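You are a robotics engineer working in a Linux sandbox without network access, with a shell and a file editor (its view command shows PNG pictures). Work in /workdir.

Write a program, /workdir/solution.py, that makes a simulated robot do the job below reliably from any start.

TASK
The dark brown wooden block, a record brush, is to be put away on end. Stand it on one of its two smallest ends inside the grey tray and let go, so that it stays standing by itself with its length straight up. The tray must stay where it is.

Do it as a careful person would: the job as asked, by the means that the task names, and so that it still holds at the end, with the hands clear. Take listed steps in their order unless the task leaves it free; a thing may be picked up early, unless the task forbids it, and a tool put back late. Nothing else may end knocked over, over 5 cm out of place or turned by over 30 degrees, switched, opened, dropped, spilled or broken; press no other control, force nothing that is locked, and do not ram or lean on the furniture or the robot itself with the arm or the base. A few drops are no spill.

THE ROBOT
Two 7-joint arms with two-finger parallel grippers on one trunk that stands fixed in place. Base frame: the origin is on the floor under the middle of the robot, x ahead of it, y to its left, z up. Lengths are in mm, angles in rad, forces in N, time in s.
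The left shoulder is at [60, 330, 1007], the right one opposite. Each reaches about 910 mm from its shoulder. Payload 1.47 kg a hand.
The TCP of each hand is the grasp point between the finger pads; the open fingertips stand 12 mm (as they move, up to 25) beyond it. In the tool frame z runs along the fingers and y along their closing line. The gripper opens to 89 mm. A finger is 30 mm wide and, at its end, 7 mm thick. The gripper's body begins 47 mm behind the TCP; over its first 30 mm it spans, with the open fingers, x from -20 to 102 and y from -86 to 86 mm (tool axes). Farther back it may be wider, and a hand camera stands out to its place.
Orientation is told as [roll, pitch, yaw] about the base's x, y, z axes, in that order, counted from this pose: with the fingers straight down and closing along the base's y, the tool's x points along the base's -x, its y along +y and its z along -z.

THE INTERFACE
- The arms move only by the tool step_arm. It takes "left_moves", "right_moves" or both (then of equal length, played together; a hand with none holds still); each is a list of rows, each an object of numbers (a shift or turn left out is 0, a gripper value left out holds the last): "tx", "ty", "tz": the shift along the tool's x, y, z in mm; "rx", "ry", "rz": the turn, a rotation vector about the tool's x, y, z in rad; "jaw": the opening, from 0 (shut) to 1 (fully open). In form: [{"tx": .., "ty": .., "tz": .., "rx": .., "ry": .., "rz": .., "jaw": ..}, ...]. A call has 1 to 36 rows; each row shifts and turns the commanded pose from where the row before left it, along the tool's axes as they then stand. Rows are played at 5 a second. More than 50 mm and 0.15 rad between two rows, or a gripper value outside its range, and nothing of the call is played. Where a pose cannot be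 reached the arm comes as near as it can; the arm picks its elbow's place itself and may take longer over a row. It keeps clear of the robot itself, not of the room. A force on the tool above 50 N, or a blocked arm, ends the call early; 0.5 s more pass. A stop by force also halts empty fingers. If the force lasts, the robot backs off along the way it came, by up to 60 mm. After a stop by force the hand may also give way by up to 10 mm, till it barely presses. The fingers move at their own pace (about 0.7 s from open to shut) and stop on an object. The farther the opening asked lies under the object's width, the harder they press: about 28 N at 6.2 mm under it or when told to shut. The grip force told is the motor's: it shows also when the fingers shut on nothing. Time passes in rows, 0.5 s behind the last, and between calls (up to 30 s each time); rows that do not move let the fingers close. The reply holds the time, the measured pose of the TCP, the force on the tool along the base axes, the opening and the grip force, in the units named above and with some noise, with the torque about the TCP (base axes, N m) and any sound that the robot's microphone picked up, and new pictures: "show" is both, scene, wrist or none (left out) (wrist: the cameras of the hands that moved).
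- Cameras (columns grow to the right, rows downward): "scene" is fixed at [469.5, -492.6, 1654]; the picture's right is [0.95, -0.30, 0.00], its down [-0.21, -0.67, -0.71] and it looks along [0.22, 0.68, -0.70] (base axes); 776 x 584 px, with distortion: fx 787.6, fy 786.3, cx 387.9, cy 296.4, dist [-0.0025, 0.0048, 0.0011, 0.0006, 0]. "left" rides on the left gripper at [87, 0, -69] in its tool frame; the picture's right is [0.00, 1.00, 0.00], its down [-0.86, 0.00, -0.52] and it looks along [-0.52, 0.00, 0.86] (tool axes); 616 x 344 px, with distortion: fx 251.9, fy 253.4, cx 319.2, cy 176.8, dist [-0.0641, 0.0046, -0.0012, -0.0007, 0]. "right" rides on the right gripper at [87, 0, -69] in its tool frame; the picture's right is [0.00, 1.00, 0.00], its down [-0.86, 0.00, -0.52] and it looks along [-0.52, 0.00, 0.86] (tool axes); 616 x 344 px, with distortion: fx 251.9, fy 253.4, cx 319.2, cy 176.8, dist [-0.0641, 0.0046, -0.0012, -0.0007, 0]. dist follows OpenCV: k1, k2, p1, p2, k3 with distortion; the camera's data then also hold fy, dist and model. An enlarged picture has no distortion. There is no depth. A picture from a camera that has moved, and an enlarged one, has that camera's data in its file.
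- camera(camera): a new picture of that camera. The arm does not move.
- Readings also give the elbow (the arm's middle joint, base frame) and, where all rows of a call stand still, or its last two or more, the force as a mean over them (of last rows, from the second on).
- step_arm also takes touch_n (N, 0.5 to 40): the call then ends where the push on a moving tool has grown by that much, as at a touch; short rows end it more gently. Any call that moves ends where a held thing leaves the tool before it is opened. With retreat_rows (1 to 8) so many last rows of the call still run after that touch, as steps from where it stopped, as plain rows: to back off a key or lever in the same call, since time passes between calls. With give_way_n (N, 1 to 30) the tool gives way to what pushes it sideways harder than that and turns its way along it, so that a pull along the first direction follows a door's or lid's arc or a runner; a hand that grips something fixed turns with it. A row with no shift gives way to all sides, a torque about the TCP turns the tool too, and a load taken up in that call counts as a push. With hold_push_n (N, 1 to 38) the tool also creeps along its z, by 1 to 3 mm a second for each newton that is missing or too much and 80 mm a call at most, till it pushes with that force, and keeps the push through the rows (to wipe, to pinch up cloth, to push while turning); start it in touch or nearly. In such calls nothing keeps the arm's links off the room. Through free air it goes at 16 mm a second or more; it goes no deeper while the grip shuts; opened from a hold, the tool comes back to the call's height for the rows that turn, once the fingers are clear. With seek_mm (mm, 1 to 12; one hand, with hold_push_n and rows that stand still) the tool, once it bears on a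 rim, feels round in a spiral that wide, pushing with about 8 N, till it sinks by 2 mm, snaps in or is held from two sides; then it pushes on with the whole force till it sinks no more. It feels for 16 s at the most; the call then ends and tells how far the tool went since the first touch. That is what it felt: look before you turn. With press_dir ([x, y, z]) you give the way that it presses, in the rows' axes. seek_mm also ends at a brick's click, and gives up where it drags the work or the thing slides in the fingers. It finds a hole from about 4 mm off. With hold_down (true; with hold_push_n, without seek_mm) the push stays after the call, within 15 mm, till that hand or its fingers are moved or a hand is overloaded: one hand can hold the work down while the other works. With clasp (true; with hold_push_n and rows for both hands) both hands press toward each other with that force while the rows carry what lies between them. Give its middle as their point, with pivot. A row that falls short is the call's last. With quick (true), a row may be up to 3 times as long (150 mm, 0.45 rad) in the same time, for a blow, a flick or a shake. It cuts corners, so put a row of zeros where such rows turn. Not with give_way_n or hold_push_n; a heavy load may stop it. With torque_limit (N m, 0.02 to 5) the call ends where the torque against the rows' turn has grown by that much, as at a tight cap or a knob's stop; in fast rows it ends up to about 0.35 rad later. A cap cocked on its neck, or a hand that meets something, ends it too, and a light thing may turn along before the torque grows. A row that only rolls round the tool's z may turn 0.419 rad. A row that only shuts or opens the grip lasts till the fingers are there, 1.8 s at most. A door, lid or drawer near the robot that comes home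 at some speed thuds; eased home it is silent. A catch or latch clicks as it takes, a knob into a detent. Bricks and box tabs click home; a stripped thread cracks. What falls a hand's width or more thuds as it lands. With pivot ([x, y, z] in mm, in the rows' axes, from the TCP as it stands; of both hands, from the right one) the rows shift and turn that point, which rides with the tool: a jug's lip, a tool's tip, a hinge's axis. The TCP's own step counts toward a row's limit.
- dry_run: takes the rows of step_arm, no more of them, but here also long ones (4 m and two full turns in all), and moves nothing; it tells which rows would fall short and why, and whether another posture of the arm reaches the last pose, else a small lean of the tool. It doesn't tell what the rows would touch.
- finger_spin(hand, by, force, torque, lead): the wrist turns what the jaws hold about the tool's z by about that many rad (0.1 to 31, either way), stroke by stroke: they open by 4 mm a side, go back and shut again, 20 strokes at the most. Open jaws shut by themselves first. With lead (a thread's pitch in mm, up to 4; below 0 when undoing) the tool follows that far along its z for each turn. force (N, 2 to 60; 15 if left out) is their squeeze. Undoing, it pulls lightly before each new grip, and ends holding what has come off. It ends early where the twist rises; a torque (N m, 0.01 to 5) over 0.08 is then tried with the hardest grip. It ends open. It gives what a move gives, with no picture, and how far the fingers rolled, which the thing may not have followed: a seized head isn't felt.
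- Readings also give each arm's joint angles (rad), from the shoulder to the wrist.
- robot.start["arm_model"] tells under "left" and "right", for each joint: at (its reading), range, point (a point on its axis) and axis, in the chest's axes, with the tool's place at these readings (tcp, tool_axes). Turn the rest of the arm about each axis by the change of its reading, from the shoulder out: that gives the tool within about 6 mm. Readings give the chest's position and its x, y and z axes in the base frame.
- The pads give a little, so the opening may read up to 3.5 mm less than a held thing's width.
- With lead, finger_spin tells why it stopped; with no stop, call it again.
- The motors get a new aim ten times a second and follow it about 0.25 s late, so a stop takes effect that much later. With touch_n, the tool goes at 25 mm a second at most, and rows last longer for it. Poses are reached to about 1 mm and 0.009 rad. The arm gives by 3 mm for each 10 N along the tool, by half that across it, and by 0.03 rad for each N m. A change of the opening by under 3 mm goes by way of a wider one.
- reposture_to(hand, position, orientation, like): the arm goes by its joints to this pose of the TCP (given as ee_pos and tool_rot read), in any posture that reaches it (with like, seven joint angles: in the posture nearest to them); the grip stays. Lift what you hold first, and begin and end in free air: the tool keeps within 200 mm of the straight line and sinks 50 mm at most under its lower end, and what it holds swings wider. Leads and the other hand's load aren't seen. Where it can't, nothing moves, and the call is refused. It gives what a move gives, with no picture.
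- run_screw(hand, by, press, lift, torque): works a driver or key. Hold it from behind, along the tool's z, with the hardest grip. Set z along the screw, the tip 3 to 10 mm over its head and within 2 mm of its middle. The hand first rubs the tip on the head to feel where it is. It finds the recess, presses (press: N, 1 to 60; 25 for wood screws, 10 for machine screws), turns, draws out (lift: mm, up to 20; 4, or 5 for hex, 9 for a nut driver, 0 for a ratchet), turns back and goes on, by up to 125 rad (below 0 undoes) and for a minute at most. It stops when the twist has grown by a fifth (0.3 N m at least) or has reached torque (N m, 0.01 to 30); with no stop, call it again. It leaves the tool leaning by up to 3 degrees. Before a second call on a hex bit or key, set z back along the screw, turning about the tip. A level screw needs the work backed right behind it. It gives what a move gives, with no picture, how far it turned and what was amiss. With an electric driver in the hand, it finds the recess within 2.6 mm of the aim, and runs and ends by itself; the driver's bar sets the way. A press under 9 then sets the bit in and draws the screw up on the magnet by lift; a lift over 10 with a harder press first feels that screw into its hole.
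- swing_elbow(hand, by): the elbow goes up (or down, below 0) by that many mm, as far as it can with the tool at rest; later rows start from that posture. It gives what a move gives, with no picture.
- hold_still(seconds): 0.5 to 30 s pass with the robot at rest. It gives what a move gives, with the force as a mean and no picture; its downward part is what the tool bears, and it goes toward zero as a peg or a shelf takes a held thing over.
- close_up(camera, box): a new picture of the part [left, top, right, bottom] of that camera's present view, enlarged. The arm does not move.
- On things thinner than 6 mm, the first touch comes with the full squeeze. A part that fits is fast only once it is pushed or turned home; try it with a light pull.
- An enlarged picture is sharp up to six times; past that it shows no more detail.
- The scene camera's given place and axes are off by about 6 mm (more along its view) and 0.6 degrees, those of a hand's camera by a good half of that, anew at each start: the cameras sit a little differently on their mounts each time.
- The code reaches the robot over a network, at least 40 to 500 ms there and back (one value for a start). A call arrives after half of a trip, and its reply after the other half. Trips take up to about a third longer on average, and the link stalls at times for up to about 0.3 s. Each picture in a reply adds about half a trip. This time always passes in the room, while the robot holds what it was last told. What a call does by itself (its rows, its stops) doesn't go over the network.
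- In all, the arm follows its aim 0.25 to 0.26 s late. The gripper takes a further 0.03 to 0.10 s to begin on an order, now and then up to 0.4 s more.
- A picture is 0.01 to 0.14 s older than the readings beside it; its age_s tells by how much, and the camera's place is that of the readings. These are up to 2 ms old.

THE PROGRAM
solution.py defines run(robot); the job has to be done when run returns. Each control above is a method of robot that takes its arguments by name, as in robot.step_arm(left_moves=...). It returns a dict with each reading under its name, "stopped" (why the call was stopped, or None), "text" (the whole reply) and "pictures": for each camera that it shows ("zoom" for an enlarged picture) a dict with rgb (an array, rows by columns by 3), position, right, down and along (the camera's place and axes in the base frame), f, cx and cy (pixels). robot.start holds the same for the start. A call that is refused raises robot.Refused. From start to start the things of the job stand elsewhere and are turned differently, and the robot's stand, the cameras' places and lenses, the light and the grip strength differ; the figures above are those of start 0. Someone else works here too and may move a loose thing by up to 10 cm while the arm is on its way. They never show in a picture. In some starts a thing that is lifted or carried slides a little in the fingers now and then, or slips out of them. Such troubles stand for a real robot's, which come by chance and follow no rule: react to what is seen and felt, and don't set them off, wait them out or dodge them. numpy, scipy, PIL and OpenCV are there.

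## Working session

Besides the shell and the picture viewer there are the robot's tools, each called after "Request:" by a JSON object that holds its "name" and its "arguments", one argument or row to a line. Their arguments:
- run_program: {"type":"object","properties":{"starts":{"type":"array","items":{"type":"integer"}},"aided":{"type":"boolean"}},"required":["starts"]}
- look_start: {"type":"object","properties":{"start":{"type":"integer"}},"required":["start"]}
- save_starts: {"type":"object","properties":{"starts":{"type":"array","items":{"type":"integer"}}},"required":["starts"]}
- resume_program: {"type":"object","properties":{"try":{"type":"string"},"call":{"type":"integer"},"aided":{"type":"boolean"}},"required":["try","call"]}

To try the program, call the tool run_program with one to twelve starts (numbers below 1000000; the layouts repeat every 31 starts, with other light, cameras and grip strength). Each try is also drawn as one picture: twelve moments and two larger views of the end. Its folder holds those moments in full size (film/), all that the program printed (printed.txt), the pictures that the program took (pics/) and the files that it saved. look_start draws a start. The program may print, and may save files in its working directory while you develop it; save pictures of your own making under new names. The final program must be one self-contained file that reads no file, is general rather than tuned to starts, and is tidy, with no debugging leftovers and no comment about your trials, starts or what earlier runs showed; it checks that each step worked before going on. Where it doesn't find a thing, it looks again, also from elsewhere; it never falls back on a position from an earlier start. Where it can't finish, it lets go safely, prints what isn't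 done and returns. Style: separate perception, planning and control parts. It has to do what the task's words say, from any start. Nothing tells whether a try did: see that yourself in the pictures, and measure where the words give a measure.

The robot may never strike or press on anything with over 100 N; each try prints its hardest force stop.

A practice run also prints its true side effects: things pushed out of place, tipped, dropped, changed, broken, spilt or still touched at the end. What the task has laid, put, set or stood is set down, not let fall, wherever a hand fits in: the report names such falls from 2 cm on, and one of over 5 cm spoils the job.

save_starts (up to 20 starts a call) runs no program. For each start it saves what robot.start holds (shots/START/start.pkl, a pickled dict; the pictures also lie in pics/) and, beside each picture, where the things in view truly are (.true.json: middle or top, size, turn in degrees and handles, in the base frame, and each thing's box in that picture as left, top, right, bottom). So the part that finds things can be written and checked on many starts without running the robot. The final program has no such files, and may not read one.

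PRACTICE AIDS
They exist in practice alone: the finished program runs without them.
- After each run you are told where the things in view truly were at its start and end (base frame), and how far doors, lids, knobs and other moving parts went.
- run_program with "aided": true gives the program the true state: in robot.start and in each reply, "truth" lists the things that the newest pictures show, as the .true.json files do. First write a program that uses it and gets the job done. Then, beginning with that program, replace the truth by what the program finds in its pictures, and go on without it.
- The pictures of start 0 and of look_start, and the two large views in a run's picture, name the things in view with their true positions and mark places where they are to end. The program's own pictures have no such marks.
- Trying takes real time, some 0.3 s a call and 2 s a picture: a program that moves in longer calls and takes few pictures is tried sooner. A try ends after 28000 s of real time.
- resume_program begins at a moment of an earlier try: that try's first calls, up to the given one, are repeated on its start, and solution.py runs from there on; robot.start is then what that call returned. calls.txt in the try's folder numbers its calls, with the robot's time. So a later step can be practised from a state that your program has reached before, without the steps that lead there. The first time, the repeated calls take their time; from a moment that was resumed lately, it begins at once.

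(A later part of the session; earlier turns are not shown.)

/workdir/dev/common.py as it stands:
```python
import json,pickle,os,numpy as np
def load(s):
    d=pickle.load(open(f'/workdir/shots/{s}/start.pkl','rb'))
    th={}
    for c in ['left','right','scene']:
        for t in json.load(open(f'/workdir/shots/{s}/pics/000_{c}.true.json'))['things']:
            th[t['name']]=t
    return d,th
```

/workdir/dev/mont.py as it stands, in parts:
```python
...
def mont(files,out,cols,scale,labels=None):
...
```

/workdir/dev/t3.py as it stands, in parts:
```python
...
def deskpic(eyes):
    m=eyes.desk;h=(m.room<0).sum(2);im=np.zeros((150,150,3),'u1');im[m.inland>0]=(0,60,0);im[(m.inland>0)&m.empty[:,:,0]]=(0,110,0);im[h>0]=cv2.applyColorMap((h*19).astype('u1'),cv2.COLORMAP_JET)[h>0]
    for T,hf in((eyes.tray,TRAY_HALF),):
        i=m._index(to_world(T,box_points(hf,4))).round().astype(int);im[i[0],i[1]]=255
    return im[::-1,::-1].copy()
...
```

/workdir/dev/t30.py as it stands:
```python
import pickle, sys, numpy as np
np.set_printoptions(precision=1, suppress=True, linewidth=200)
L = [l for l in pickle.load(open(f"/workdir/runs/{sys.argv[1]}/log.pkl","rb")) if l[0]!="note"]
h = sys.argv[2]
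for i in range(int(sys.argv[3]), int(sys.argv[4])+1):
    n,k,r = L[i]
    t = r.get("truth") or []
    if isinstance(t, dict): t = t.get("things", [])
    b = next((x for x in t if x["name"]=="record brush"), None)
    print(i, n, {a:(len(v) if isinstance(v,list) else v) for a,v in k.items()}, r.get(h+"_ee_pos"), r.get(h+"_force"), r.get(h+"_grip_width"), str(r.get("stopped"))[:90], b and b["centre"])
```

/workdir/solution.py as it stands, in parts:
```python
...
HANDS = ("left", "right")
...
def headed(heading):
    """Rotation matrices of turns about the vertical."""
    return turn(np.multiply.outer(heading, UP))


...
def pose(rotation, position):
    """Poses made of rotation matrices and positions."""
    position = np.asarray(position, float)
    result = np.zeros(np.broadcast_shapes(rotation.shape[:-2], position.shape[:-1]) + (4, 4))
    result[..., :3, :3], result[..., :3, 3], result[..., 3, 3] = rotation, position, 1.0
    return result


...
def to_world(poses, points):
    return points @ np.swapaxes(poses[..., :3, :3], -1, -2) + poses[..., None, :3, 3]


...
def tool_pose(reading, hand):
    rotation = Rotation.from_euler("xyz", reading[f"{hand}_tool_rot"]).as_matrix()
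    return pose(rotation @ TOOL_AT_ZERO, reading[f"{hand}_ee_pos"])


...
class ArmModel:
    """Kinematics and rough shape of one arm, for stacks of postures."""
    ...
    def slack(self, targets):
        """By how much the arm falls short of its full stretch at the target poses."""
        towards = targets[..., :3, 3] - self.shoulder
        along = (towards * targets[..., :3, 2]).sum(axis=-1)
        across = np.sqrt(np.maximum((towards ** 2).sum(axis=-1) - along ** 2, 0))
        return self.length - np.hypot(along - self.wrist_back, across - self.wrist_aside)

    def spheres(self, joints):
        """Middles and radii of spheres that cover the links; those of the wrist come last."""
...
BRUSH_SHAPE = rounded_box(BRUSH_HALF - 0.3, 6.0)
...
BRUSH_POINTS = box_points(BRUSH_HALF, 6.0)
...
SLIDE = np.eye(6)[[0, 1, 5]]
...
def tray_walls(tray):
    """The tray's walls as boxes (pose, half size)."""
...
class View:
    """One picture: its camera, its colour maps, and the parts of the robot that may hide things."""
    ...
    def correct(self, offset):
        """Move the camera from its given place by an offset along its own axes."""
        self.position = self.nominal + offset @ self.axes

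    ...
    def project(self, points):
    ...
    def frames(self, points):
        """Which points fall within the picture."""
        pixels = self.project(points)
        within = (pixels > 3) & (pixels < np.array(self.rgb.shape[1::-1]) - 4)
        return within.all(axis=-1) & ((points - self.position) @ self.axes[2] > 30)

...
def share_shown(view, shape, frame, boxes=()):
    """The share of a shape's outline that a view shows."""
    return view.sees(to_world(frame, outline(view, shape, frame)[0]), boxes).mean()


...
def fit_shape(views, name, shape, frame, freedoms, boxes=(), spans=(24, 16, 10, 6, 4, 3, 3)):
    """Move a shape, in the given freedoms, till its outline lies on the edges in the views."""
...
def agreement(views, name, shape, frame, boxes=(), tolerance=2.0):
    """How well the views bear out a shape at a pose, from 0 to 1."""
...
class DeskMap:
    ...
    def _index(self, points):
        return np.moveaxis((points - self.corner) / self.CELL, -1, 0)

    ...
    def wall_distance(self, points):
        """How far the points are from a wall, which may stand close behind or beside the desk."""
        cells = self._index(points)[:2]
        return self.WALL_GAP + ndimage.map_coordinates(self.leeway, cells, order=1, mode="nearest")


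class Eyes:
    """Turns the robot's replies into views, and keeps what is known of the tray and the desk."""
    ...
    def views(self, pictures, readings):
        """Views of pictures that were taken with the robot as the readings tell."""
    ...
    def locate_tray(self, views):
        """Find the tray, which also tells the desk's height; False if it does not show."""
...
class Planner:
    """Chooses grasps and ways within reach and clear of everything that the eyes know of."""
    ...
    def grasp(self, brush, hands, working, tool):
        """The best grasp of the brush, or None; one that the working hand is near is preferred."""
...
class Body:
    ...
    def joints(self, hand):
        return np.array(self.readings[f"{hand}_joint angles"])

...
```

Request:
{"name": "run_program", "arguments": {
  "starts": [106,110],
  "aided": true
}}

```text
start 106: the program ran to its end; ended at 342 s after 140 calls; force stops 0; side effects: none; picture: runs/024_start106/film.png
truly, at the start (base frame, mm): record brush middle [684.0, -296.0, 866.0], turned -13.0 degrees; recycling tray middle [670.0, 0.0, 865.0], turned 0.0 degrees; stapler arm middle [630.0, 189.0, 891.0], turned to -0.0 degrees (shut 0.0, open 9.0); stapler middle [630.0, 190.0, 866.0], turned -90.0 degrees
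truly, at the end (base frame, mm): record brush middle [684.0, -296.0, 866.0], turned -13.0 degrees; recycling tray middle [670.0, 0.0, 865.0], turned 0.0 degrees; stapler arm middle [630.0, 189.0, 891.0], turned to -0.0 degrees (shut 0.0, open 9.0); stapler middle [630.0, 190.0, 866.0], turned -90.0 degrees; tape dispenser middle [630.0, 400.0, 886.0], turned -90.0 degrees
truly, parts that move: stapler arm turns from 0 (shut) to 9 (open) degrees: -0 at the start, -0 to -0 on the way, -0 at the end
Trying again: a change of posture was stopped (right hand): the arm was blocked (forearm on something outside); the commanded pose is now the measured one
Trying again: it found no way there; nothing moved
Trying again: it found no way there; nothing moved
Trying again: it found no way there; nothing moved
Trying again: it found no way there; nothing moved
Trying again: it found no way there; nothing moved
Trying again: it found no way there; nothing moved
Trying again: it found no way there; nothing moved
Trying again: it found no way there; nothing moved
Trying again: it found no way there; nothing moved
Trying again: it found no way there; nothing moved
Trying again: it found no way there; nothing moved
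Trying again: it found no way there; nothing moved
Trying again: it found no way there; nothing moved
Trying again: it found no way there; nothing moved
Trying again: it found no way there; nothing moved
Trying again: it found no way there; nothing moved
Trying again: it found no way there; nothing moved
Trying again: it found no way there; nothing moved
Trying again: it found no way there; nothing moved
Trying again: it found no way there; nothing moved
Trying again: it found no way there; nothing moved
Trying again: it found no way there; nothing moved
Trying again: it found no way there; nothing moved
Trying again: it found no way there; nothing moved
Not done: the brush does not stand in the tray, because it did not work in many attempts.

start 110: the program ran to its end; ended at 66 s after 35 calls; force stops 0; side effects: none; picture: runs/024_start110/film.png
truly, at the start (base frame, mm): record brush middle [817.0, -15.0, 866.0], turned -85.0 degrees; recycling tray middle [757.0, 120.0, 865.0], turned 45.0 degrees; stapler arm middle [595.0, 225.0, 891.0], turned to -0.0 degrees (shut 0.0, open 9.0); tape dispenser middle [446.0, 375.0, 886.0], turned -45.0 degrees; stapler middle [594.0, 226.0, 866.0], turned -45.0 degrees; ink pad middle [332.0, 474.0, 856.0], turned -45.0 degrees
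truly, at the end (base frame, mm): record brush middle [737.0, 106.0, 906.0], turned 43.0 degrees; recycling tray middle [757.0, 120.0, 865.0], turned 45.0 degrees; stapler arm middle [595.0, 225.0, 891.0], turned to -0.0 degrees (shut 0.0, open 9.0); stapler middle [594.0, 226.0, 866.0], turned -45.0 degrees; tape dispenser middle [446.0, 375.0, 886.0], turned -45.0 degrees; ink pad middle [332.0, 474.0, 856.0], turned -45.0 degrees; rubber stamp middle [258.0, 534.0, 882.0], turned -45.0 degrees; cash box right latch middle [701.0, 429.0, 907.0], turned to 0.2 degrees (shut 0.0, open 100.0); cash box left latch middle [599.0, 531.0, 907.0], turned to 0.2 degrees (shut 0.0, open 100.0)
truly, parts that move: stapler arm turns from 0 (shut) to 9 (open) degrees: -0 at the start, -0 to -0 on the way, -0 at the end; cash box left latch turns from 0 (shut) to 100 (open) degrees: 0.2 at the start, 0.2 to 0.2 on the way, 0.2 at the end; cash box right latch turns from 0 (shut) to 100 (open) degrees: 0.2 at the start, 0.2 to 0.2 on the way, 0.2 at the end; cash box lid turns from 0 (shut) to 100 (open) degrees: -0.2 at the start, -0.2 to -0.2 on the way, -0.2 at the end
Done: the brush stands on end in the tray.
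```

```bash
cd /workdir && head -60 runs/024_start106/trace.txt | cut -c1-230; python dev/t30.py 024_start106 right 0 30 | cut -c1-260
```

```text
#0 survey (7.9s): [ 689.7 -300.2  861.5] yaw 168 el 0.0 | err [ 5.7 -4.2 -4.5] yaw 0.6 truetilt 0 tray [ 3.7 -1.2 -4.5]
#0 grasp (0.3s): right d 22.0 h 30.9 sl 38.0 area 723 skew 0 open 89 slack 282 gap 130.2
#7 find_brush (4.3s): [ 684.8 -295.   867.6] yaw 167 el 0.0 | err [0.8 1.  1.6] yaw 0.2 truetilt 0 tray [1.1 5.3 1.6]
#7 grasp (0.4s): right d 22.0 h 30.9 sl 38.0 area 723 skew 0 open 89 slack 286 gap 83.4
   #8 step_arm stopped: stopped in row 6 (right hand): the arm was blocked (forearm on somethi [0.0, 0.4, 0.6] [0.8, -0.6, -0.9]
#12 find_brush (3.9s): [ 684.6 -295.3  867.6] yaw 167 el 0.0 | err [0.6 0.7 1.6] yaw 0.2 truetilt 0 tray [0.8 5.1 1.6]
#12 grasp (0.4s): right d 30.0 h 30.9 sl 38.0 area 723 skew 12 open 89 slack 280 gap 71.8
   #13 step_arm stopped: stopped in row 6 (right hand): the arm was blocked (forearm on somethi [0.4, -0.3, 0.8] [-0.5, 0.4, -0.5]
#17 find_brush (4.7s): [ 684.9 -294.9  867.6] yaw 167 el 0.0 | err [0.9 1.1 1.6] yaw 0.3 truetilt 0 tray [1.2 5.5 1.6]
#17 grasp (0.4s): right d 22.0 h 30.9 sl 38.0 area 723 skew 18 open 89 slack 257 gap 122.7
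   #18 step_arm stopped: stopped in row 5 (right hand): the arm was blocked; the commanded pose [-0.2, -0.2, -0.8] [0.8, -0.2, 0.3]
#22 find_brush (5.4s): [ 684.8 -294.9  867.6] yaw 167 el 0.0 | err [0.8 1.1 1.6] yaw 0.3 truetilt 0 tray [1.1 5.5 1.6]
#22 grasp (0.7s): right d 6.0 h 29.7 sl 32.0 area 607 skew 0 open 89 slack 307 gap 125.7
   #23 step_arm stopped: stopped in row 6 (right hand): the arm was blocked (forearm on somethi [-0.4, -0.1, -0.2] [-0.1, 0.3, -0.7]
#27 find_brush (5.1s): [ 684.9 -295.   867.6] yaw 167 el 0.0 | err [0.9 1.  1.6] yaw 0.3 truetilt 0 tray [1.2 5.1 1.6]
#27 grasp (0.6s): right d 6.0 h 30.9 sl 38.0 area 587 skew 18 open 72 slack 301 gap 79.8
#32 find_brush (6.1s): [ 683.9 -294.6  867.6] yaw 167 el 0.0 | err [-0.1  1.4  1.6] yaw 0.3 truetilt 0 tray [0.9 4.5 1.6]
#32 grasp (0.6s): right d 14.0 h 30.9 sl 38.0 area 684 skew 24 open 89 slack 291 gap 63.5
   #33 step_arm stopped: stopped in row 13 (right hand): the arm was blocked (forearm on someth [0.3, -0.3, -0.1] [0.0, -0.5, 0.1]
#37 find_brush (5.9s): [ 684.2 -294.7  867.6] yaw 167 el 0.0 | err [0.2 1.3 1.6] yaw 0.4 truetilt 0 tray [1.  5.  1.6]
#37 grasp (0.6s): right d 30.0 h 30.9 sl 38.0 area 723 skew 30 open 89 slack 268 gap 44.5
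   #38 step_arm stopped: stopped in row 12 (right hand): the arm was blocked (forearm on someth [-1.1, -0.7, -0.1] [0.3, 0.3, 0.2]
#42 find_brush (7.5s): [ 684.  -294.4  867.6] yaw 167 el 0.0 | err [-0.   1.6  1.6] yaw 0.3 truetilt 0 tray [0.7 5.  1.6]
#42 grasp (0.9s): right d 30.0 h 30.9 sl 38.0 area 723 skew 30 open 89 slack 219 gap 101.4
   #43 reposture_to stopped: stopped (right hand): the arm was blocked (forearm on something outsid [0.1, 0.4, -0.4] [-0.3, 0.1, 0.3]
#46 find_brush (7.0s): [474.2 450.9 867.6] yaw 96 el 0.0 | err [-209.8  746.9    1.6] yaw -71.0 truetilt 0 tray [2.  3.5 1.6]
#46 grasp (0.4s): right d 14.0 h 29.7 sl 32.0 area 709 skew 18 open 89 slack 33 gap 49.9
#50 find_brush (6.0s): [474.1 451.  867.6] yaw 96 el 0.0 | err [-209.9  747.     1.6] yaw -70.7 truetilt 0 tray [2.2 3.  1.6]
#50 grasp (0.4s): right d 14.0 h 29.7 sl 32.0 area 709 skew 18 open 89 slack 33 gap 49.5
#53 find_brush (6.0s): [474.1 450.8 867.6] yaw 96 el 0.0 | err [-209.9  746.8    1.6] yaw -70.7 truetilt 0 tray [2.2 2.9 1.6]
#53 grasp (0.5s): right d 14.0 h 29.7 sl 32.0 area 709 skew 18 open 89 slack 33 gap 49.5
#56 find_brush (6.8s): [474.4 451.  867.6] yaw 95 el 0.0 | err [-209.6  747.     1.6] yaw -71.6 truetilt 0 tray [2.2 3.1 1.6]
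#56 grasp (0.5s): right d 14.0 h 29.7 sl 32.0 area 709 skew 12 open 89 slack 31 gap 44.1
#59 find_brush (9.7s): [474.2 451.  867.6] yaw 96 el 0.0 | err [-209.8  747.     1.6] yaw -71.0 truetilt 0 tray [2.2 3.  1.6]
#59 grasp (0.5s): right d 14.0 h 29.7 sl 32.0 area 709 skew 18 open 89 slack 33 gap 49.9
#62 find_brush (7.2s): [474.3 450.9 867.6] yaw 96 el 0.0 | err [-209.7  746.9    1.6] yaw -71.1 truetilt 0 tray [2.2 2.7 1.6]
#62 grasp (0.5s): right d 14.0 h 29.7 sl 32.0 area 709 skew 18 open 89 slack 33 gap 49.9
#65 find_brush (6.3s): [474.1 451.1 867.6] yaw 96 el 0.0 | err [-209.9  747.1    1.6] yaw -70.9 truetilt 0 tray [2.2 2.7 1.6]
#65 grasp (0.5s): right d 14.0 h 29.7 sl 32.0 area 709 skew 18 open 89 slack 33 gap 49.7
#68 find_brush (7.0s): [474.6 451.  867.6] yaw 95 el 0.0 | err [-209.4  747.     1.6] yaw -71.7 truetilt 0 tray [2.2 2.9 1.6]
#68 grasp (0.4s): right d 14.0 h 29.7 sl 32.0 area 709 skew 12 open 89 slack 31 gap 44.0
#71 find_brush (6.8s): [474.1 451.  867.6] yaw 96 el 0.0 | err [-209.9  747.     1.6] yaw -70.8 truetilt 0 tray [2.2 3.  1.6]
#71 grasp (0.5s): right d 14.0 h 29.7 sl 32.0 area 709 skew 18 open 89 slack 33 gap 49.6
#74 find_brush (7.1s): [474.5 451.1 867.6] yaw 95 el 0.0 | err [-209.5  747.1    1.6] yaw -71.5 truetilt 0 tray [2.2 2.6 1.6]
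#74 grasp (0.6s): right d 14.0 h 29.7 sl 32.0 area 709 skew 12 open 89 slack 30 gap 43.9
#77 find_brush (5.6s): [474.3 450.9 867.6] yaw 96 el 0.0 | err [-209.7  746.9    1.6] yaw -71.3 truetilt 0 tray [2.2 3.  1.6]
#77 grasp (0.4s): right d 14.0 h 29.7 sl 32.0 area 709 skew 18 open 89 slack 33 gap 50.2
#80 find_brush (6.4s): [474.2 450.9 867.6] yaw 96 el 0.0 | err [-209.8  746.9    1.6] yaw -71.0 truetilt 0 tray [2.2 3.  1.6]
#80 grasp (0.5s): right d 14.0 h 29.7 sl 32.0 area 709 skew 18 open 89 slack 33 gap 49.8
#83 find_brush (6.3s): [474.1 451.  867.6] yaw 96 el 0.0 | err [-209.9  747.     1.6] yaw -70.6 truetilt 0 tray [2.2 2.9 1.6]
#83 grasp (0.4s): right d 14.0 h 29.7 sl 32.0 area 709 skew 18 open 89 slack 33 gap 49.3
#86 find_brush (6.7s): [474.4 451.  867.6] yaw 96 el 0.0 | err [-209.6  747.     1.6] yaw -71.4 truetilt 0 tray [2.2 2.8 1.6]
#86 grasp (0.5s): right d 14.0 h 29.7 sl 32.0 area 709 skew 18 open 89 slack 33 gap 50.2
#89 find_brush (4.9s): [474.7 451.  867.6] yaw 95 el 0.0 | err [-209.3  747.     1.6] yaw -71.7 truetilt 0 tray [2.2 3.  1.6]
#89 grasp (0.5s): right d 14.0 h 29.7 sl 32.0 area 709 skew 12 open 89 slack 31 gap 43.9
#92 find_brush (5.4s): [474.5 451.1 867.6] yaw 96 el 0.0 | err [-209.5  747.1    1.6] yaw -71.2 truetilt 0 tray [2.2 3.  1.6]
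#92 grasp (0.4s): right d 14.0 h 29.7 sl 32.0 area 709 skew 18 open 89 slack 33 gap 49.8
#95 find_brush (5.9s): [474.2 450.9 867.6] yaw 96 el 0.0 | err [-209.8  746.9    1.6] yaw -71.1 truetilt 0 tray [2.2 2.9 1.6]
#95 grasp (0.5s): right d 14.0 h 29.7 sl 32.0 area 709 skew 18 open 89 slack 33 gap 50.0
#98 find_brush (6.7s): [474.1 451.  867.6] yaw 96 el 0.0 | err [-209.9  747.     1.6] yaw -70.7 truetilt 0 tray [2.2 2.8 1.6]
0 start {} [306.3, -244.2, 1169.4] [-0.7, -0.3, -0.4] 88.7 None [684.0, -296.0, 866.0]
1 reposture_to {'hand': 'left', 'position': 3, 'orientation': 3, 'like': 7} [306.3, -243.9, 1169.4] [-0.9, 0.3, -1.0] 88.7 None [684.0, -296.0, 866.0]
2 step_arm {'left_moves': 3} [306.2, -244.2, 1169.4] [0.6, 0.0, 0.7] 88.7 None [684.0, -296.0, 866.0]
3 reposture_to {'hand': 'right', 'position': 3, 'orientation': 3, 'like': 7} [540.5, -301.7, 1035.5] [0.1, -0.2, -0.2] 88.7 None [684.0, -296.0, 866.0]
4 step_arm {'right_moves': 3} [540.9, -300.3, 1035.5] [0.3, -0.1, 0.6] 88.7 None [684.0, -296.0, 866.0]
5 camera {'camera': 'scene'} None None None None [684.0, -296.0, 866.0]
6 camera {'camera': 'left'} None None None None [684.0, -296.0, 866.0]
7 camera {'camera': 'right'} None None None None [684.0, -296.0, 866.0]
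8 step_arm {'right_moves': 32, 'touch_n': 5.0} [540.6, -304.2, 1023.2] [0.8, -0.6, -0.9] 88.7 stopped in row 6 (right hand): the arm was blocked (forearm on something outside); the com [684.0, -296.0, 866.0]
9 step_arm {'right_moves': 4} [541.4, -299.5, 1036.5] [-0.2, 0.3, -0.2] 88.7 None [684.0, -296.0, 866.0]
10 camera {'camera': 'scene'} None None None None [684.0, -296.0, 866.0]
11 camera {'camera': 'left'} None None None None [684.0, -296.0, 866.0]
12 camera {'camera': 'right'} None None None None [684.0, -296.0, 866.0]
13 step_arm {'right_moves': 34, 'touch_n': 5.0} [542.1, -301.5, 1024.7] [-0.5, 0.4, -0.5] 88.7 stopped in row 6 (right hand): the arm was blocked (forearm on something outside); the com [684.0, -296.0, 866.0]
14 step_arm {'right_moves': 4} [540.6, -299.1, 1036.6] [-0.2, -0.3, 1.0] 88.7 None [684.0, -296.0, 866.0]
15 camera {'camera': 'scene'} None None None None [684.0, -296.0, 866.0]
16 camera {'camera': 'left'} None None None None [684.0, -296.0, 866.0]
17 camera {'camera': 'right'} None None None None [684.0, -296.0, 866.0]
18 step_arm {'right_moves': 33, 'touch_n': 5.0} [540.9, -304.5, 1026.3] [0.8, -0.2, 0.3] 88.7 stopped in row 5 (right hand): the arm was blocked; the commanded pose is now the measured [684.0, -296.0, 866.0]
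19 step_arm {'right_moves': 4} [540.5, -298.2, 1036.1] [0.3, 0.0, 0.5] 88.7 None [684.0, -296.0, 866.0]
20 camera {'camera': 'scene'} None None None None [684.0, -296.0, 866.0]
21 camera {'camera': 'left'} None None None None [684.0, -296.0, 866.0]
22 camera {'camera': 'right'} None None None None [684.0, -296.0, 866.0]
23 step_arm {'right_moves': 30, 'touch_n': 5.0} [540.8, -300.5, 1023.2] [-0.1, 0.3, -0.7] 88.7 stopped in row 6 (right hand): the arm was blocked (forearm on something outside); the com [684.0, -296.0, 866.0]
24 step_arm {'right_moves': 4} [540.4, -297.4, 1036.1] [-0.7, 0.3, 0.8] 88.7 None [684.0, -296.0, 866.0]
25 camera {'camera': 'scene'} None None None None [684.0, -296.0, 866.0]
26 camera {'camera': 'left'} None None None None [684.0, -296.0, 866.0]
27 camera {'camera': 'right'} None None None None [684.0, -296.0, 866.0]
28 reposture_to {'hand': 'right', 'position': 3, 'orientation': 3, 'like': 7} [526.2, -297.3, 1042.0] [0.4, 1.1, 0.2] 88.7 None [684.0, -296.0, 866.0]
29 step_arm {'right_moves': 3} [525.9, -297.2, 1041.2] [-0.7, -1.1, 0.3] 88.7 None [684.0, -296.0, 866.0]
30 camera {'camera': 'scene'} None None None None [684.0, -296.0, 866.0]
```

```bash
cd /workdir/dev && cat t6.py mont.py && cat > t41.py <<'EOF'
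import sys,pickle;sys.path.insert(0,'/workdir')
from solution import *
from mont import mont
L=[l for l in pickle.load(open('/workdir/runs/024_start106/log.pkl','rb')) if l[0]!='note']
ims=[]
B=pose(headed(np.radians(96)),[474.2,450.9,867.6])
for i in (44,45,46):
    (c,p),=L[i][2]['pictures'].items()
    v=View(c,p,[],None);im=p['rgb'][:,:,::-1].copy()
    if v.frames(B[None,:3,3])[0]:
        for q in v.project(to_world(B,BRUSH_POINTS)).astype(int): cv2.circle(im,tuple(q),1,(0,255,0),-1)
    im=cv2.copyMakeBorder(im,0,584-im.shape[0],0,776-im.shape[1],cv2.BORDER_CONSTANT)
    ims.append(im)
cv2.imwrite('m5.png',np.hstack(ims))
EOF
python t41.py
```

```text
import sys,time;sys.path.insert(0,'/workdir')
from solution import *
from t3 import start
def holdtxt(H):
    T = np.linalg.inv(H); return "depth %.0f h %.0f slant %.0f area %.0f" % (T[0, 3] + 52, T[2, 3] + 16, np.degrees(np.arctan2(-T[2, 2], T[0, 2])), pad_contact(H))
t0=time.time();P=None
print(len(hand_points(89.)))
for s in map(int,sys.argv[1:]):
    d,th,eyes,V,B=start(s)
    b=th['record brush'];t=th['recycling tray']
    B=pose(headed(np.radians(b['yaw'])),b['centre']);eyes.tray=pose(headed(np.radians(t['yaw'])),t['centre'])
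    t0=time.time()
    if P is None: P=Planner(eyes.arms,eyes);print('pinches',len(P.pinches.costs),time.time()-t0);t0=time.time()
    P.arms,P.eyes=eyes.arms,eyes
    g=P.grasp(B,HANDS if s%31!=13 else ['left'],None,tool_pose(d,'left'));t1=time.time()
    if g is None: print(s,'NONE',t1-t0);continue
    sk = np.degrees(np.arccos(min(1, abs((g.tool @ g.hold)[:3, 0] @ B[:3, 0]))))
    lo,q=P.lookout(g.hand,g.tool[:3,3],g.tool[:3,:3]);gl=P.can_glide(g,lo,q,B)
    W=P._carries(g.hand,g.tool,g.joints,g.hold,*P._standing_places(g.hand));t2=time.time()
    L=P._carries(g.hand,g.tool,g.joints,g.hold,*P._lying_places(g.hand,g.tool@g.hold));t3=time.time()
    txt=''
    if W:
        c=W[0];qq,m=P.arms[g.hand].follow(np.array([[*c.path,c.goal]]),g.joints)
        txt='aside %.0f off %.0f j7 %.2f slack %.0f post %.1f lift %.0f top %.0f'%(np.degrees(np.arctan2(c.goal[1,2],c.goal[0,2])-bearing(P.arms[g.hand].shoulder,c.goal[:3,3])),np.linalg.norm((c.goal@g.hold)[:2,3]-t['centre'][:2]),qq[0,-1,6],P.arms[g.hand].slack(c.goal),P._posture_cost(g.hand,qq).max(),c.path[0,2,3]-g.tool[2,3],c.path[-1,2,3]-c.goal[2,3])
    print(s,"%s %s skew %.0f open %.0f slack %.0f gap %.1f post %.1f" % (g.hand, holdtxt(g.hold), sk, g.opening, P.arms[g.hand].slack(g.tool), P.room(to_world(g.tool, hand_points(g.opening))).min(),P._posture_cost(g.hand,g.joints[None])[0]),gl,'|',len(W),txt,'| lay',len(L),'t %.1f %.1f %.1f'%(t1-t0,t2-t1,t3-t2))
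import cv2,sys,numpy as np
def mont(files,out,cols,scale,labels=None):
    ims=[]
    for i,f in enumerate(files):
        im=cv2.imread(f) if isinstance(f,str) else f
        im=cv2.resize(im,None,fx=scale,fy=scale,interpolation=cv2.INTER_AREA if scale<1 else cv2.INTER_CUBIC)
        if labels is not None: cv2.putText(im,str(labels[i]),(5,20),0,0.7,(0,255,255),2)
        ims.append(im)
    h=max(i.shape[0] for i in ims); w=max(i.shape[1] for i in ims)
    rows=(len(ims)+cols-1)//cols
    M=np.zeros((rows*h,cols*w,3),np.uint8)
    for i,im in enumerate(ims):
        M[(i//cols)*h:(i//cols)*h+im.shape[0],(i%cols)*w:(i%cols)*w+im.shape[1]]=im
    cv2.imwrite(out,M)
if __name__=='__main__':
    for k in range(3):
        r=range(k*12,k*12+12)
        mont([f'shots/{s}/pics/000_scene.png' for s in r],f'dev/m{k}.png',4,0.62,list(r))
```

View /workdir/dev/m5.png

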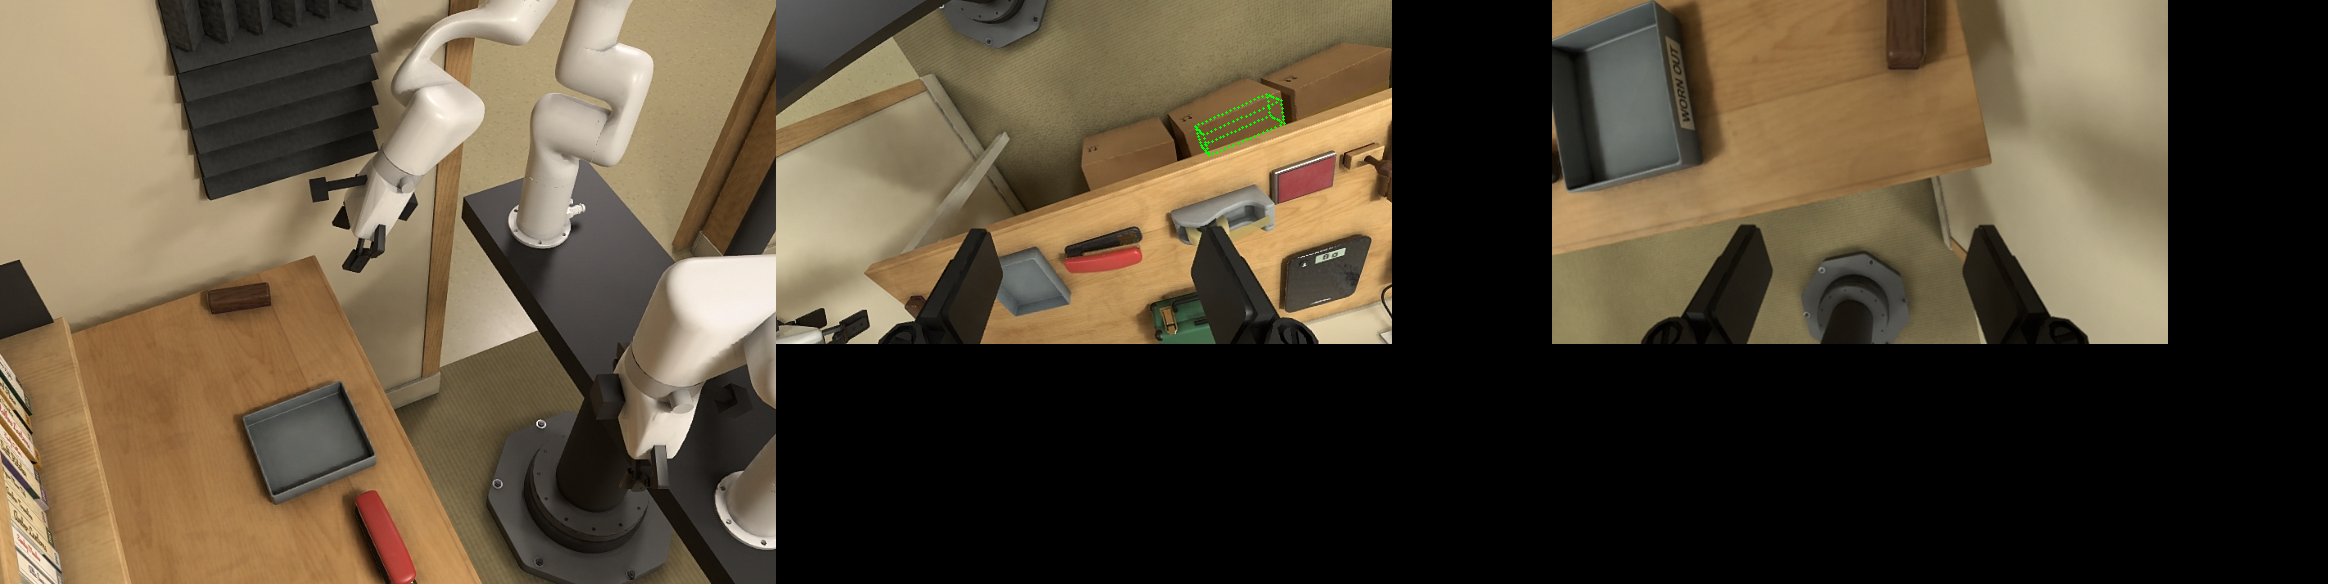

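```bash
cd /workdir/dev && cat replay.py | head -60; cat > t42.py <<'EOF'
import sys,pickle;sys.path.insert(0,'/workdir')
from solution import *
np.set_printoptions(precision=2,suppress=True,linewidth=200)
A=pickle.load(open('/workdir/runs/024_start106/log.pkl','rb'))
start=A[0][2];eyes=Eyes({h:ArmModel(start,h) for h in HANDS});V=eyes.views(start['pictures'],start);eyes.locate_tray(V)
rd=dict(start);pics={};n=0
for kind,k,r in A[1:]:
    if kind=='note':
        if k=='find_brush' and n<=50:
            eyes.tray=r['tray'];eyes.offsets={c:o.copy() for c,o in r['offsets'].items()}
            V=eyes.views(pics,rd);eyes.offsets={c:o.copy() for c,o in r['offsets'].items()}
            for v in V: v.correct(eyes.offsets[v.camera])
            W=tray_walls(eyes.tray)
            for nm,B in(('true',pose(headed(np.radians(-13)),[684,-296,867.6])),('false',pose(headed(np.radians(96)),[474.2,450.9,867.6]))):
                F=fit_shape(V,'brush',BRUSH_SHAPE,B,SLIDE,W)
                print(n,nm,F[:3,3],round(agreement(V,'brush',BRUSH_SHAPE,F,W),2),[(v.camera,round(share_shown(v,BRUSH_SHAPE,F,W),2),round(agreement([v],'brush',BRUSH_SHAPE,F,W),2),round(agreement([v],'brush',BRUSH_SHAPE,fit_shape([v],'brush',BRUSH_SHAPE,F,SLIDE,W),W),2),fit_shape([v],'brush',BRUSH_SHAPE,F,SLIDE,W)[:2,3]-F[:2,3]) for v in V])
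        continue
    n+=1
    if kind=='camera': pics.update(r['pictures'])
    elif kind in('step_arm','reposture_to'): rd.update(r)
EOF
python t42.py
```

```text
import sys,pickle,glob;sys.path.insert(0,'/workdir')
from solution import *
from mont import mont
np.set_printoptions(precision=1,suppress=True,linewidth=200)
def truth_of(r,name):
    t=r.get('truth') or []
    if isinstance(t,dict): t=t.get('things',[])
    return next((x for x in t if x['name']==name),None)
def replay(run):
    """yields (call no, view, readings, note-after, reply)"""
    L=pickle.load(open(sorted(glob.glob(f'/workdir/runs/{run}*/log.pkl'),key=len)[0],'rb'))
    st=L[0][2];eyes=Eyes({h:ArmModel(st,h) for h in HANDS});eyes.locate_tray(eyes.views(st['pictures'],st));R=dict(st);n=-1;out=[]
    for i,(name,k,r) in enumerate(L):
        if name=='note': continue
        n+=1
        if name!='dry_run': R.update(r)
        if r.get("pictures") and name!="close_up":
            note=next(((l[1],l[2]) for l in L[i:] if l[0]=='note'),None)
            for v in eyes.views({(k["camera"] if c=="zoom" else c):p for c,p in r["pictures"].items()},R): out.append((n,v,dict(R),note,r))
    return eyes,out,L
def draw(v,items,z=2):
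    im=cv2.resize(v.rgb.astype('u1')[...,::-1],None,fx=z,fy=z,interpolation=cv2.INTER_CUBIC)
    for shape,T,col in items:
        if T is None: continue
        p,_=outline(v,shape,T,120);w=to_world(T,p)
        for q in v.project(w)[v.frames(w)]: cv2.circle(im,tuple(((q+.5)*z-.5).round().astype(int).tolist()),1,col,-1)
    return im
def overlay(v,R,note,z=2):
    s=note[1];items=[(TRAY_SHAPE,s['tray'],(255,255,0))]
    if s['hold'] is not None and note[0]=='measure_hold': items.append((BRUSH_SHAPE,tool_pose(R,s['hand'])@s['hold'],(0,255,0)))
    else: items.append((BRUSH_SHAPE,s['brush'],(0,255,255)))
    if v.camera in HANDS:
        for m,h in hand_boxes(R[v.camera+'_grip_width'])[:2]: items.append((CORNERS*h,tool_pose(R,v.camera)@pose(np.eye(3),m),(255,0,255)))
    return draw(v,items,z)
if __name__=='__main__':
    eyes,out,L=replay(sys.argv[1]);want=list(map(int,sys.argv[2:]))
    sel=[o for o in out if not want or o[0] in want];print(eyes.offsets)
    z=1.5 if len(sel)<=6 else 1
    mont([np.clip(overlay(v,R,note,z)**1.0*1.3,0,255).astype('u1') for n,v,R,note,r in sel],'/workdir/dev/m5.png',2 if len(sel)<=6 else 3,1,[o[0] for o in sel])
7 true [ 684.81 -295.    867.6 ] 0.57 [('scene', np.float64(1.0), np.float64(0.18), np.float64(0.9), array([ 4.37, 10.73])), ('left', np.float64(0.1), 0.0, 0.0, array([0.66, 3.38])), ('right', np.float64(1.0), np.float64(0.89), np.float64(0.89), array([-0.04,  0.  ]))]
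7 false [474.19 450.87 867.6 ] 0.55 [('scene', np.float64(0.0), 0.0, 0.0, array([0., 0.])), ('left', np.float64(1.0), np.float64(0.55), np.float64(0.55), array([-0., -0.])), ('right', np.float64(0.0), 0.0, 0.0, array([0., 0.]))]
12 true [ 684.56 -295.29  867.6 ] 0.56 [('scene', np.float64(1.0), np.float64(0.18), np.float64(0.9), array([ 4.2 , 10.73])), ('left', np.float64(0.1), 0.0, 0.0, array([0.9 , 4.03])), ('right', np.float64(1.0), np.float64(0.89), np.float64(0.89), array([-0.05,  0.  ]))]
12 false [474.46 451.08 867.6 ] 0.54 [('scene', np.float64(0.0), 0.0, 0.0, array([0., 0.])), ('left', np.float64(1.0), np.float64(0.54), np.float64(0.54), array([-0.  ,  0.01])), ('right', np.float64(0.0), 0.0, 0.0, array([0., 0.]))]
17 true [ 684.88 -294.95  867.6 ] 0.56 [('scene', np.float64(1.0), np.float64(0.17), np.float64(0.9), array([ 4.33, 10.9 ])), ('left', np.float64(0.1), 0.0, 0.0, array([0.67, 3.58])), ('right', np.float64(1.0), np.float64(0.9), np.float64(0.9), array([-0.03, -0.  ]))]
17 false [474.31 451.19 867.6 ] 0.55 [('scene', np.float64(0.0), 0.0, 0.0, array([0., 0.])), ('left', np.float64(1.0), np.float64(0.55), np.float64(0.55), array([ 0.02, -0.04])), ('right', np.float64(0.0), 0.0, 0.0, array([0., 0.]))]
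22 true [ 684.83 -294.89  867.6 ] 0.56 [('scene', np.float64(1.0), np.float64(0.18), np.float64(0.9), array([ 4.24, 10.83])), ('left', np.float64(0.1), 0.0, 0.0, array([0.64, 3.5 ])), ('right', np.float64(1.0), np.float64(0.89), np.float64(0.89), array([-0.03, -0.  ]))]
22 false [474.29 450.98 867.6 ] 0.53 [('scene', np.float64(0.0), 0.0, 0.0, array([0., 0.])), ('left', np.float64(1.0), np.float64(0.53), np.float64(0.52), array([0.14, 0.03])), ('right', np.float64(0.0), 0.0, 0.0, array([0., 0.]))]
27 true [ 684.87 -295.05  867.6 ] 0.57 [('scene', np.float64(1.0), np.float64(0.18), np.float64(0.9), array([ 4.41, 10.58])), ('left', np.float64(0.1), 0.0, 0.0, array([0.73, 3.86])), ('right', np.float64(1.0), np.float64(0.9), np.float64(0.9), array([-0.03, -0.  ]))]
27 false [474.5  450.89 867.6 ] 0.51 [('scene', np.float64(0.0), 0.0, 0.0, array([0., 0.])), ('left', np.float64(1.0), np.float64(0.51), np.float64(0.5), array([0.07, 0.02])), ('right', np.float64(0.0), 0.0, 0.0, array([0., 0.]))]
32 true [ 683.92 -294.63  867.6 ] 0.59 [('scene', np.float64(1.0), np.float64(0.24), np.float64(0.9), array([4.85, 9.56])), ('left', np.float64(0.1), 0.0, 0.0, array([1.64, 3.24])), ('right', np.float64(1.0), np.float64(0.89), np.float64(0.89), array([-0.07,  0.01]))]
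32 false [474.3  450.95 867.6 ] 0.53 [('scene', np.float64(0.0), 0.0, 0.0, array([0., 0.])), ('left', np.float64(1.0), np.float64(0.53), np.float64(0.53), array([0.1 , 0.02])), ('right', np.float64(0.0), 0.0, 0.0, array([0., 0.]))]
37 true [ 684.16 -294.67  867.6 ] 0.58 [('scene', np.float64(1.0), np.float64(0.21), np.float64(0.9), array([ 4.89, 10.06])), ('left', np.float64(0.1), 0.0, 0.0, array([1.32, 3.29])), ('right', np.float64(1.0), np.float64(0.89), np.float64(0.89), array([-0.06,  0.01]))]
37 false [473.89 451.09 867.6 ] 0.55 [('scene', np.float64(0.0), 0.0, 0.0, array([0., 0.])), ('left', np.float64(1.0), np.float64(0.55), np.float64(0.55), array([-0.  , -0.06])), ('right', np.float64(0.0), 0.0, 0.0, array([0., 0.]))]
42 true [ 683.97 -294.42  867.6 ] 0.59 [('scene', np.float64(1.0), np.float64(0.22), np.float64(0.9), array([4.87, 9.81])), ('left', np.float64(0.1), 0.0, 0.0, array([1.53, 3.06])), ('right', np.float64(1.0), np.float64(0.9), np.float64(0.9), array([-0.06,  0.01]))]
42 false [473.97 450.78 867.6 ] 0.46 [('scene', np.float64(0.0), 0.0, 0.0, array([0., 0.])), ('left', np.float64(1.0), np.float64(0.46), np.float64(0.46), array([0.  , 0.01])), ('right', np.float64(0.0), 0.0, 0.0, array([0., 0.]))]
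46 true [ 684.25 -296.12  867.6 ] 0.44 [('scene', np.float64(1.0), np.float64(0.18), np.float64(0.9), array([5.81, 9.99])), ('left', np.float64(0.11), 0.0, 0.0, array([1.31, 5.02])), ('right', np.float64(0.51), np.float64(0.82), np.float64(0.82), array([-0.09, -0.01]))]
46 false [474.11 450.91 867.6 ] 0.5 [('scene', np.float64(0.0), 0.0, 0.0, array([0., 0.])), ('left', np.float64(1.0), np.float64(0.5), np.float64(0.51), array([ 0.01, -0.01])), ('right', np.float64(0.0), 0.0, 0.0, array([0., 0.]))]
50 true [ 684.33 -296.06  867.6 ] 0.45 [('scene', np.float64(1.0), np.float64(0.2), np.float64(0.9), array([5.89, 9.46])), ('left', np.float64(0.11), 0.0, 0.0, array([1.1 , 4.78])), ('right', np.float64(0.5), np.float64(0.81), np.float64(0.82), array([-0.12, -0.01]))]
50 false [474.06 451.04 867.6 ] 0.53 [('scene', np.float64(0.0), 0.0, 0.0, array([0., 0.])), ('left', np.float64(1.0), np.float64(0.53), np.float64(0.53), array([-0.01,  0.01])), ('right', np.float64(0.0), 0.0, 0.0, array([0., 0.]))]
```

```bash
cd /workdir/dev && cat > t43.py <<'EOF'
import sys,time,pickle,os;sys.path.insert(0,'/workdir')
from solution import *
from t3 import start
np.set_printoptions(precision=0,suppress=True,linewidth=250)
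P=None
for s in map(int,sys.argv[1:]):
    d,th,eyes,V,B=start(s)
    if P is None: P=Planner(eyes.arms,eyes)
    P.arms,P.eyes=eyes.arms,eyes
    best=P.grasp(B,HANDS,None,tool_pose(d,'left'))
    for h in HANDS:
        g=P.grasp(B,[h],None,tool_pose(d,'left'))
        if g is None: continue
        m,r=eyes.arms[h].spheres(g.joints[None]);w=eyes.desk.wall_distance(m[0])-r
        sk = np.degrees(np.arccos(min(1, abs((g.tool @ g.hold)[:3, 0] @ B[:3, 0]))))
        print(f"{s:3d} {h[0]}{'*' if h==best.hand else ' '} skew {sk:2.0f} slack {eyes.arms[h].slack(g.tool):4.0f} shoulder {eyes.desk.wall_distance(eyes.arms[h].shoulder[None])[0]:4.0f} elbow {w[3:6].min():4.0f} fore {w[6:9].min():4.0f} {w[9:15].min():4.0f} wrist {w[15:].min():4.0f}",flush=True)
EOF
(python t43.py $(seq 0 15) 106 > a.txt &) ; python t43.py $(seq 16 30) 44 75 > b.txt; sleep 15; cat a.txt b.txt
```

```text
  0 l* skew  0 slack   33 shoulder   88 elbow  255 fore  306  382 wrist  263
  0 r  skew 30 slack   23 shoulder  554 elbow  382 fore  409  317 wrist  220
  1 l  skew 24 slack    4 shoulder  204 elbow  319 fore  373  434 wrist  286
  1 r* skew  0 slack   43 shoulder  542 elbow  355 fore  335  285 wrist  215
  2 l  skew 36 slack   28 shoulder -101 elbow  102 fore  163  211 wrist  286
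  2 r* skew  0 slack  149 shoulder  515 elbow  341 fore  314  266 wrist  203
  3 l* skew  0 slack  115 shoulder -132 elbow   26 fore   78  159 wrist  261
  3 r  skew  6 slack   18 shoulder  444 elbow  230 fore  233  324 wrist  323
  4 l  skew 42 slack   18 shoulder  181 elbow  389 fore  450  358 wrist  204
  4 r* skew 12 slack   32 shoulder  563 elbow  267 fore  241  196 wrist  126
  5 l* skew 18 slack   56 shoulder   31 elbow  121 fore  155  245 wrist  285
  5 r  skew 30 slack   40 shoulder  502 elbow  229 fore  178  132 wrist   46
  6 r* skew 42 slack   14 shoulder  505 elbow  371 fore  377  320 wrist  226
  7 l  skew 18 slack   45 shoulder  -73 elbow  103 fore  162  221 wrist  324
  7 r* skew  0 slack   90 shoulder  540 elbow  362 fore  367  357 wrist  288
  8 l* skew 24 slack   40 shoulder  -87 elbow   43 fore   84  158 wrist  296
  8 r  skew 24 slack   37 shoulder  519 elbow  279 fore  213  145 wrist   35
  9 l* skew  6 slack   99 shoulder  172 elbow  282 fore  333  417 wrist  331
  9 r  skew  6 slack   72 shoulder  459 elbow  410 fore  455  383 wrist  331
 10 l  skew 48 slack   12 shoulder  -73 elbow   15 fore   57  125 wrist  211
 10 r* skew 36 slack   20 shoulder  541 elbow  298 fore  251  217 wrist  149
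 11 l  skew 48 slack   21 shoulder  -48 elbow   72 fore  108  186 wrist  318
 11 r* skew 48 slack   19 shoulder  558 elbow  283 fore  238  202 wrist  128
 12 l* skew 36 slack   20 shoulder  171 elbow  300 fore  351  418 wrist  282
 12 r  skew 42 slack   28 shoulder  581 elbow  269 fore  187  138 wrist   34
 13 l  skew 12 slack   31 shoulder -103 elbow   65 fore  115  200 wrist  140
 13 r* skew  0 slack  287 shoulder   79 elbow  161 fore  208  137 wrist   89
 14 l  skew  6 slack   49 shoulder   97 elbow  297 fore  355  357 wrist  218
 14 r* skew  0 slack  105 shoulder  461 elbow  276 fore  302  243 wrist  205
 15 l* skew  6 slack   33 shoulder -147 elbow   25 fore   75  161 wrist  256
106 l  skew 18 slack   27 shoulder  195 elbow  368 fore  422  419 wrist  262
106 r* skew  0 slack  282 shoulder  279 elbow  327 fore  357  277 wrist  219
 16 l  skew  6 slack   43 shoulder  133 elbow  290 fore  347  419 wrist  298
 16 r* skew  0 slack   46 shoulder  534 elbow  401 fore  430  351 wrist  288
 17 l  skew 30 slack   32 shoulder  148 elbow  183 fore  206  269 wrist  141
 17 r* skew 30 slack   41 shoulder  408 elbow  187 fore  155  120 wrist   56
 18 l  skew 48 slack   24 shoulder  258 elbow  296 fore  300  366 wrist  347
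 18 r* skew 24 slack   28 shoulder  596 elbow  320 fore  281  253 wrist  192
 19 l* skew 36 slack   27 shoulder  -76 elbow  -29 fore    8   94 wrist  253
 20 l* skew 18 slack   19 shoulder   43 elbow  199 fore  255  329 wrist  303
 21 l  skew  0 slack   49 shoulder -101 elbow  100 fore  160  200 wrist  284
 21 r* skew  6 slack  203 shoulder  499 elbow  313 fore  284  252 wrist  268
 22 l* skew  0 slack   67 shoulder  113 elbow  242 fore  294  374 wrist  302
 22 r  skew 30 slack   27 shoulder  561 elbow  408 fore  438  351 wrist  270
 23 l* skew  0 slack   40 shoulder  202 elbow  347 fore  404  380 wrist  256
 23 r  skew  0 slack   30 shoulder  517 elbow  305 fore  322  277 wrist  255
 24 l  skew 48 slack   12 shoulder  176 elbow  376 fore  436  374 wrist  222
 24 r* skew  0 slack   73 shoulder  543 elbow  249 fore  196  154 wrist   75
 25 r* skew 30 slack   30 shoulder  512 elbow  284 fore  225  176 wrist   80
 26 l  skew 36 slack   47 shoulder  171 elbow  337 fore  394  386 wrist  250
 26 r* skew  0 slack   71 shoulder  489 elbow  220 fore  210  174 wrist  133
 27 l* skew 36 slack   32 shoulder  -28 elbow  203 fore  263  238 wrist   98
 28 l* skew  0 slack   79 shoulder  155 elbow  317 fore  376  431 wrist  286
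 28 r  skew  0 slack  115 shoulder  505 elbow  429 fore  450  364 wrist  286
 29 l* skew  0 slack   82 shoulder  284 elbow  292 fore  294  367 wrist  294
 30 r* skew 24 slack    9 shoulder  497 elbow  309 fore  279  251 wrist  198
 44 l  skew 18 slack   27 shoulder  -50 elbow  107 fore  155  244 wrist  161
 44 r* skew  0 slack  289 shoulder  106 elbow  171 fore  215  142 wrist  101
 75 l  skew 12 slack   34 shoulder  -39 elbow  118 fore  167  254 wrist  143
 75 r* skew  0 slack  291 shoulder   55 elbow  147 fore  203  132 wrist   85
```

```bash
cd /workdir/dev && cat > t44.py <<'EOF'
import sys,time,pickle,os;sys.path.insert(0,'/workdir')
from solution import *
from t3 import start,deskpic
from mont import mont
np.set_printoptions(precision=0,suppress=True,linewidth=250)
ims=[];L=list(map(int,sys.argv[1:]))
for s in L:
    d,th,eyes,V,B=start(s)
    m=eyes.desk;im=deskpic(eyes)[::-1,::-1].copy()
    im[(m.leeway>0)&(im.sum(2)==0)]=(70,40,40)
    for h in HANDS:
        i=m._index(eyes.arms[h].shoulder).round().astype(int);cv2.circle(im,(int(i[1]),int(i[0])),2,(0,255,255),-1)
    ims.append(cv2.resize(im[::-1,::-1],(584,584),interpolation=cv2.INTER_NEAREST))
    sc=next(v for v in V if v.camera=='scene');p=sc.rgb.astype('u1')[...,::-1].copy()
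    cells=m.voxels[:,:,0][(m.inland>0)&(m.inland<10)]
    for q in sc.project(cells)[sc.frames(cells)].astype(int): cv2.circle(p,tuple(q.tolist()),1,(0,255,0),-1)
    ims.append(p)
mont(ims,'m5.png',4,0.6,[s for s in L for _ in (0,1)])
EOF
python t44.py 13 44 75 106
```

```text
(no output)
```

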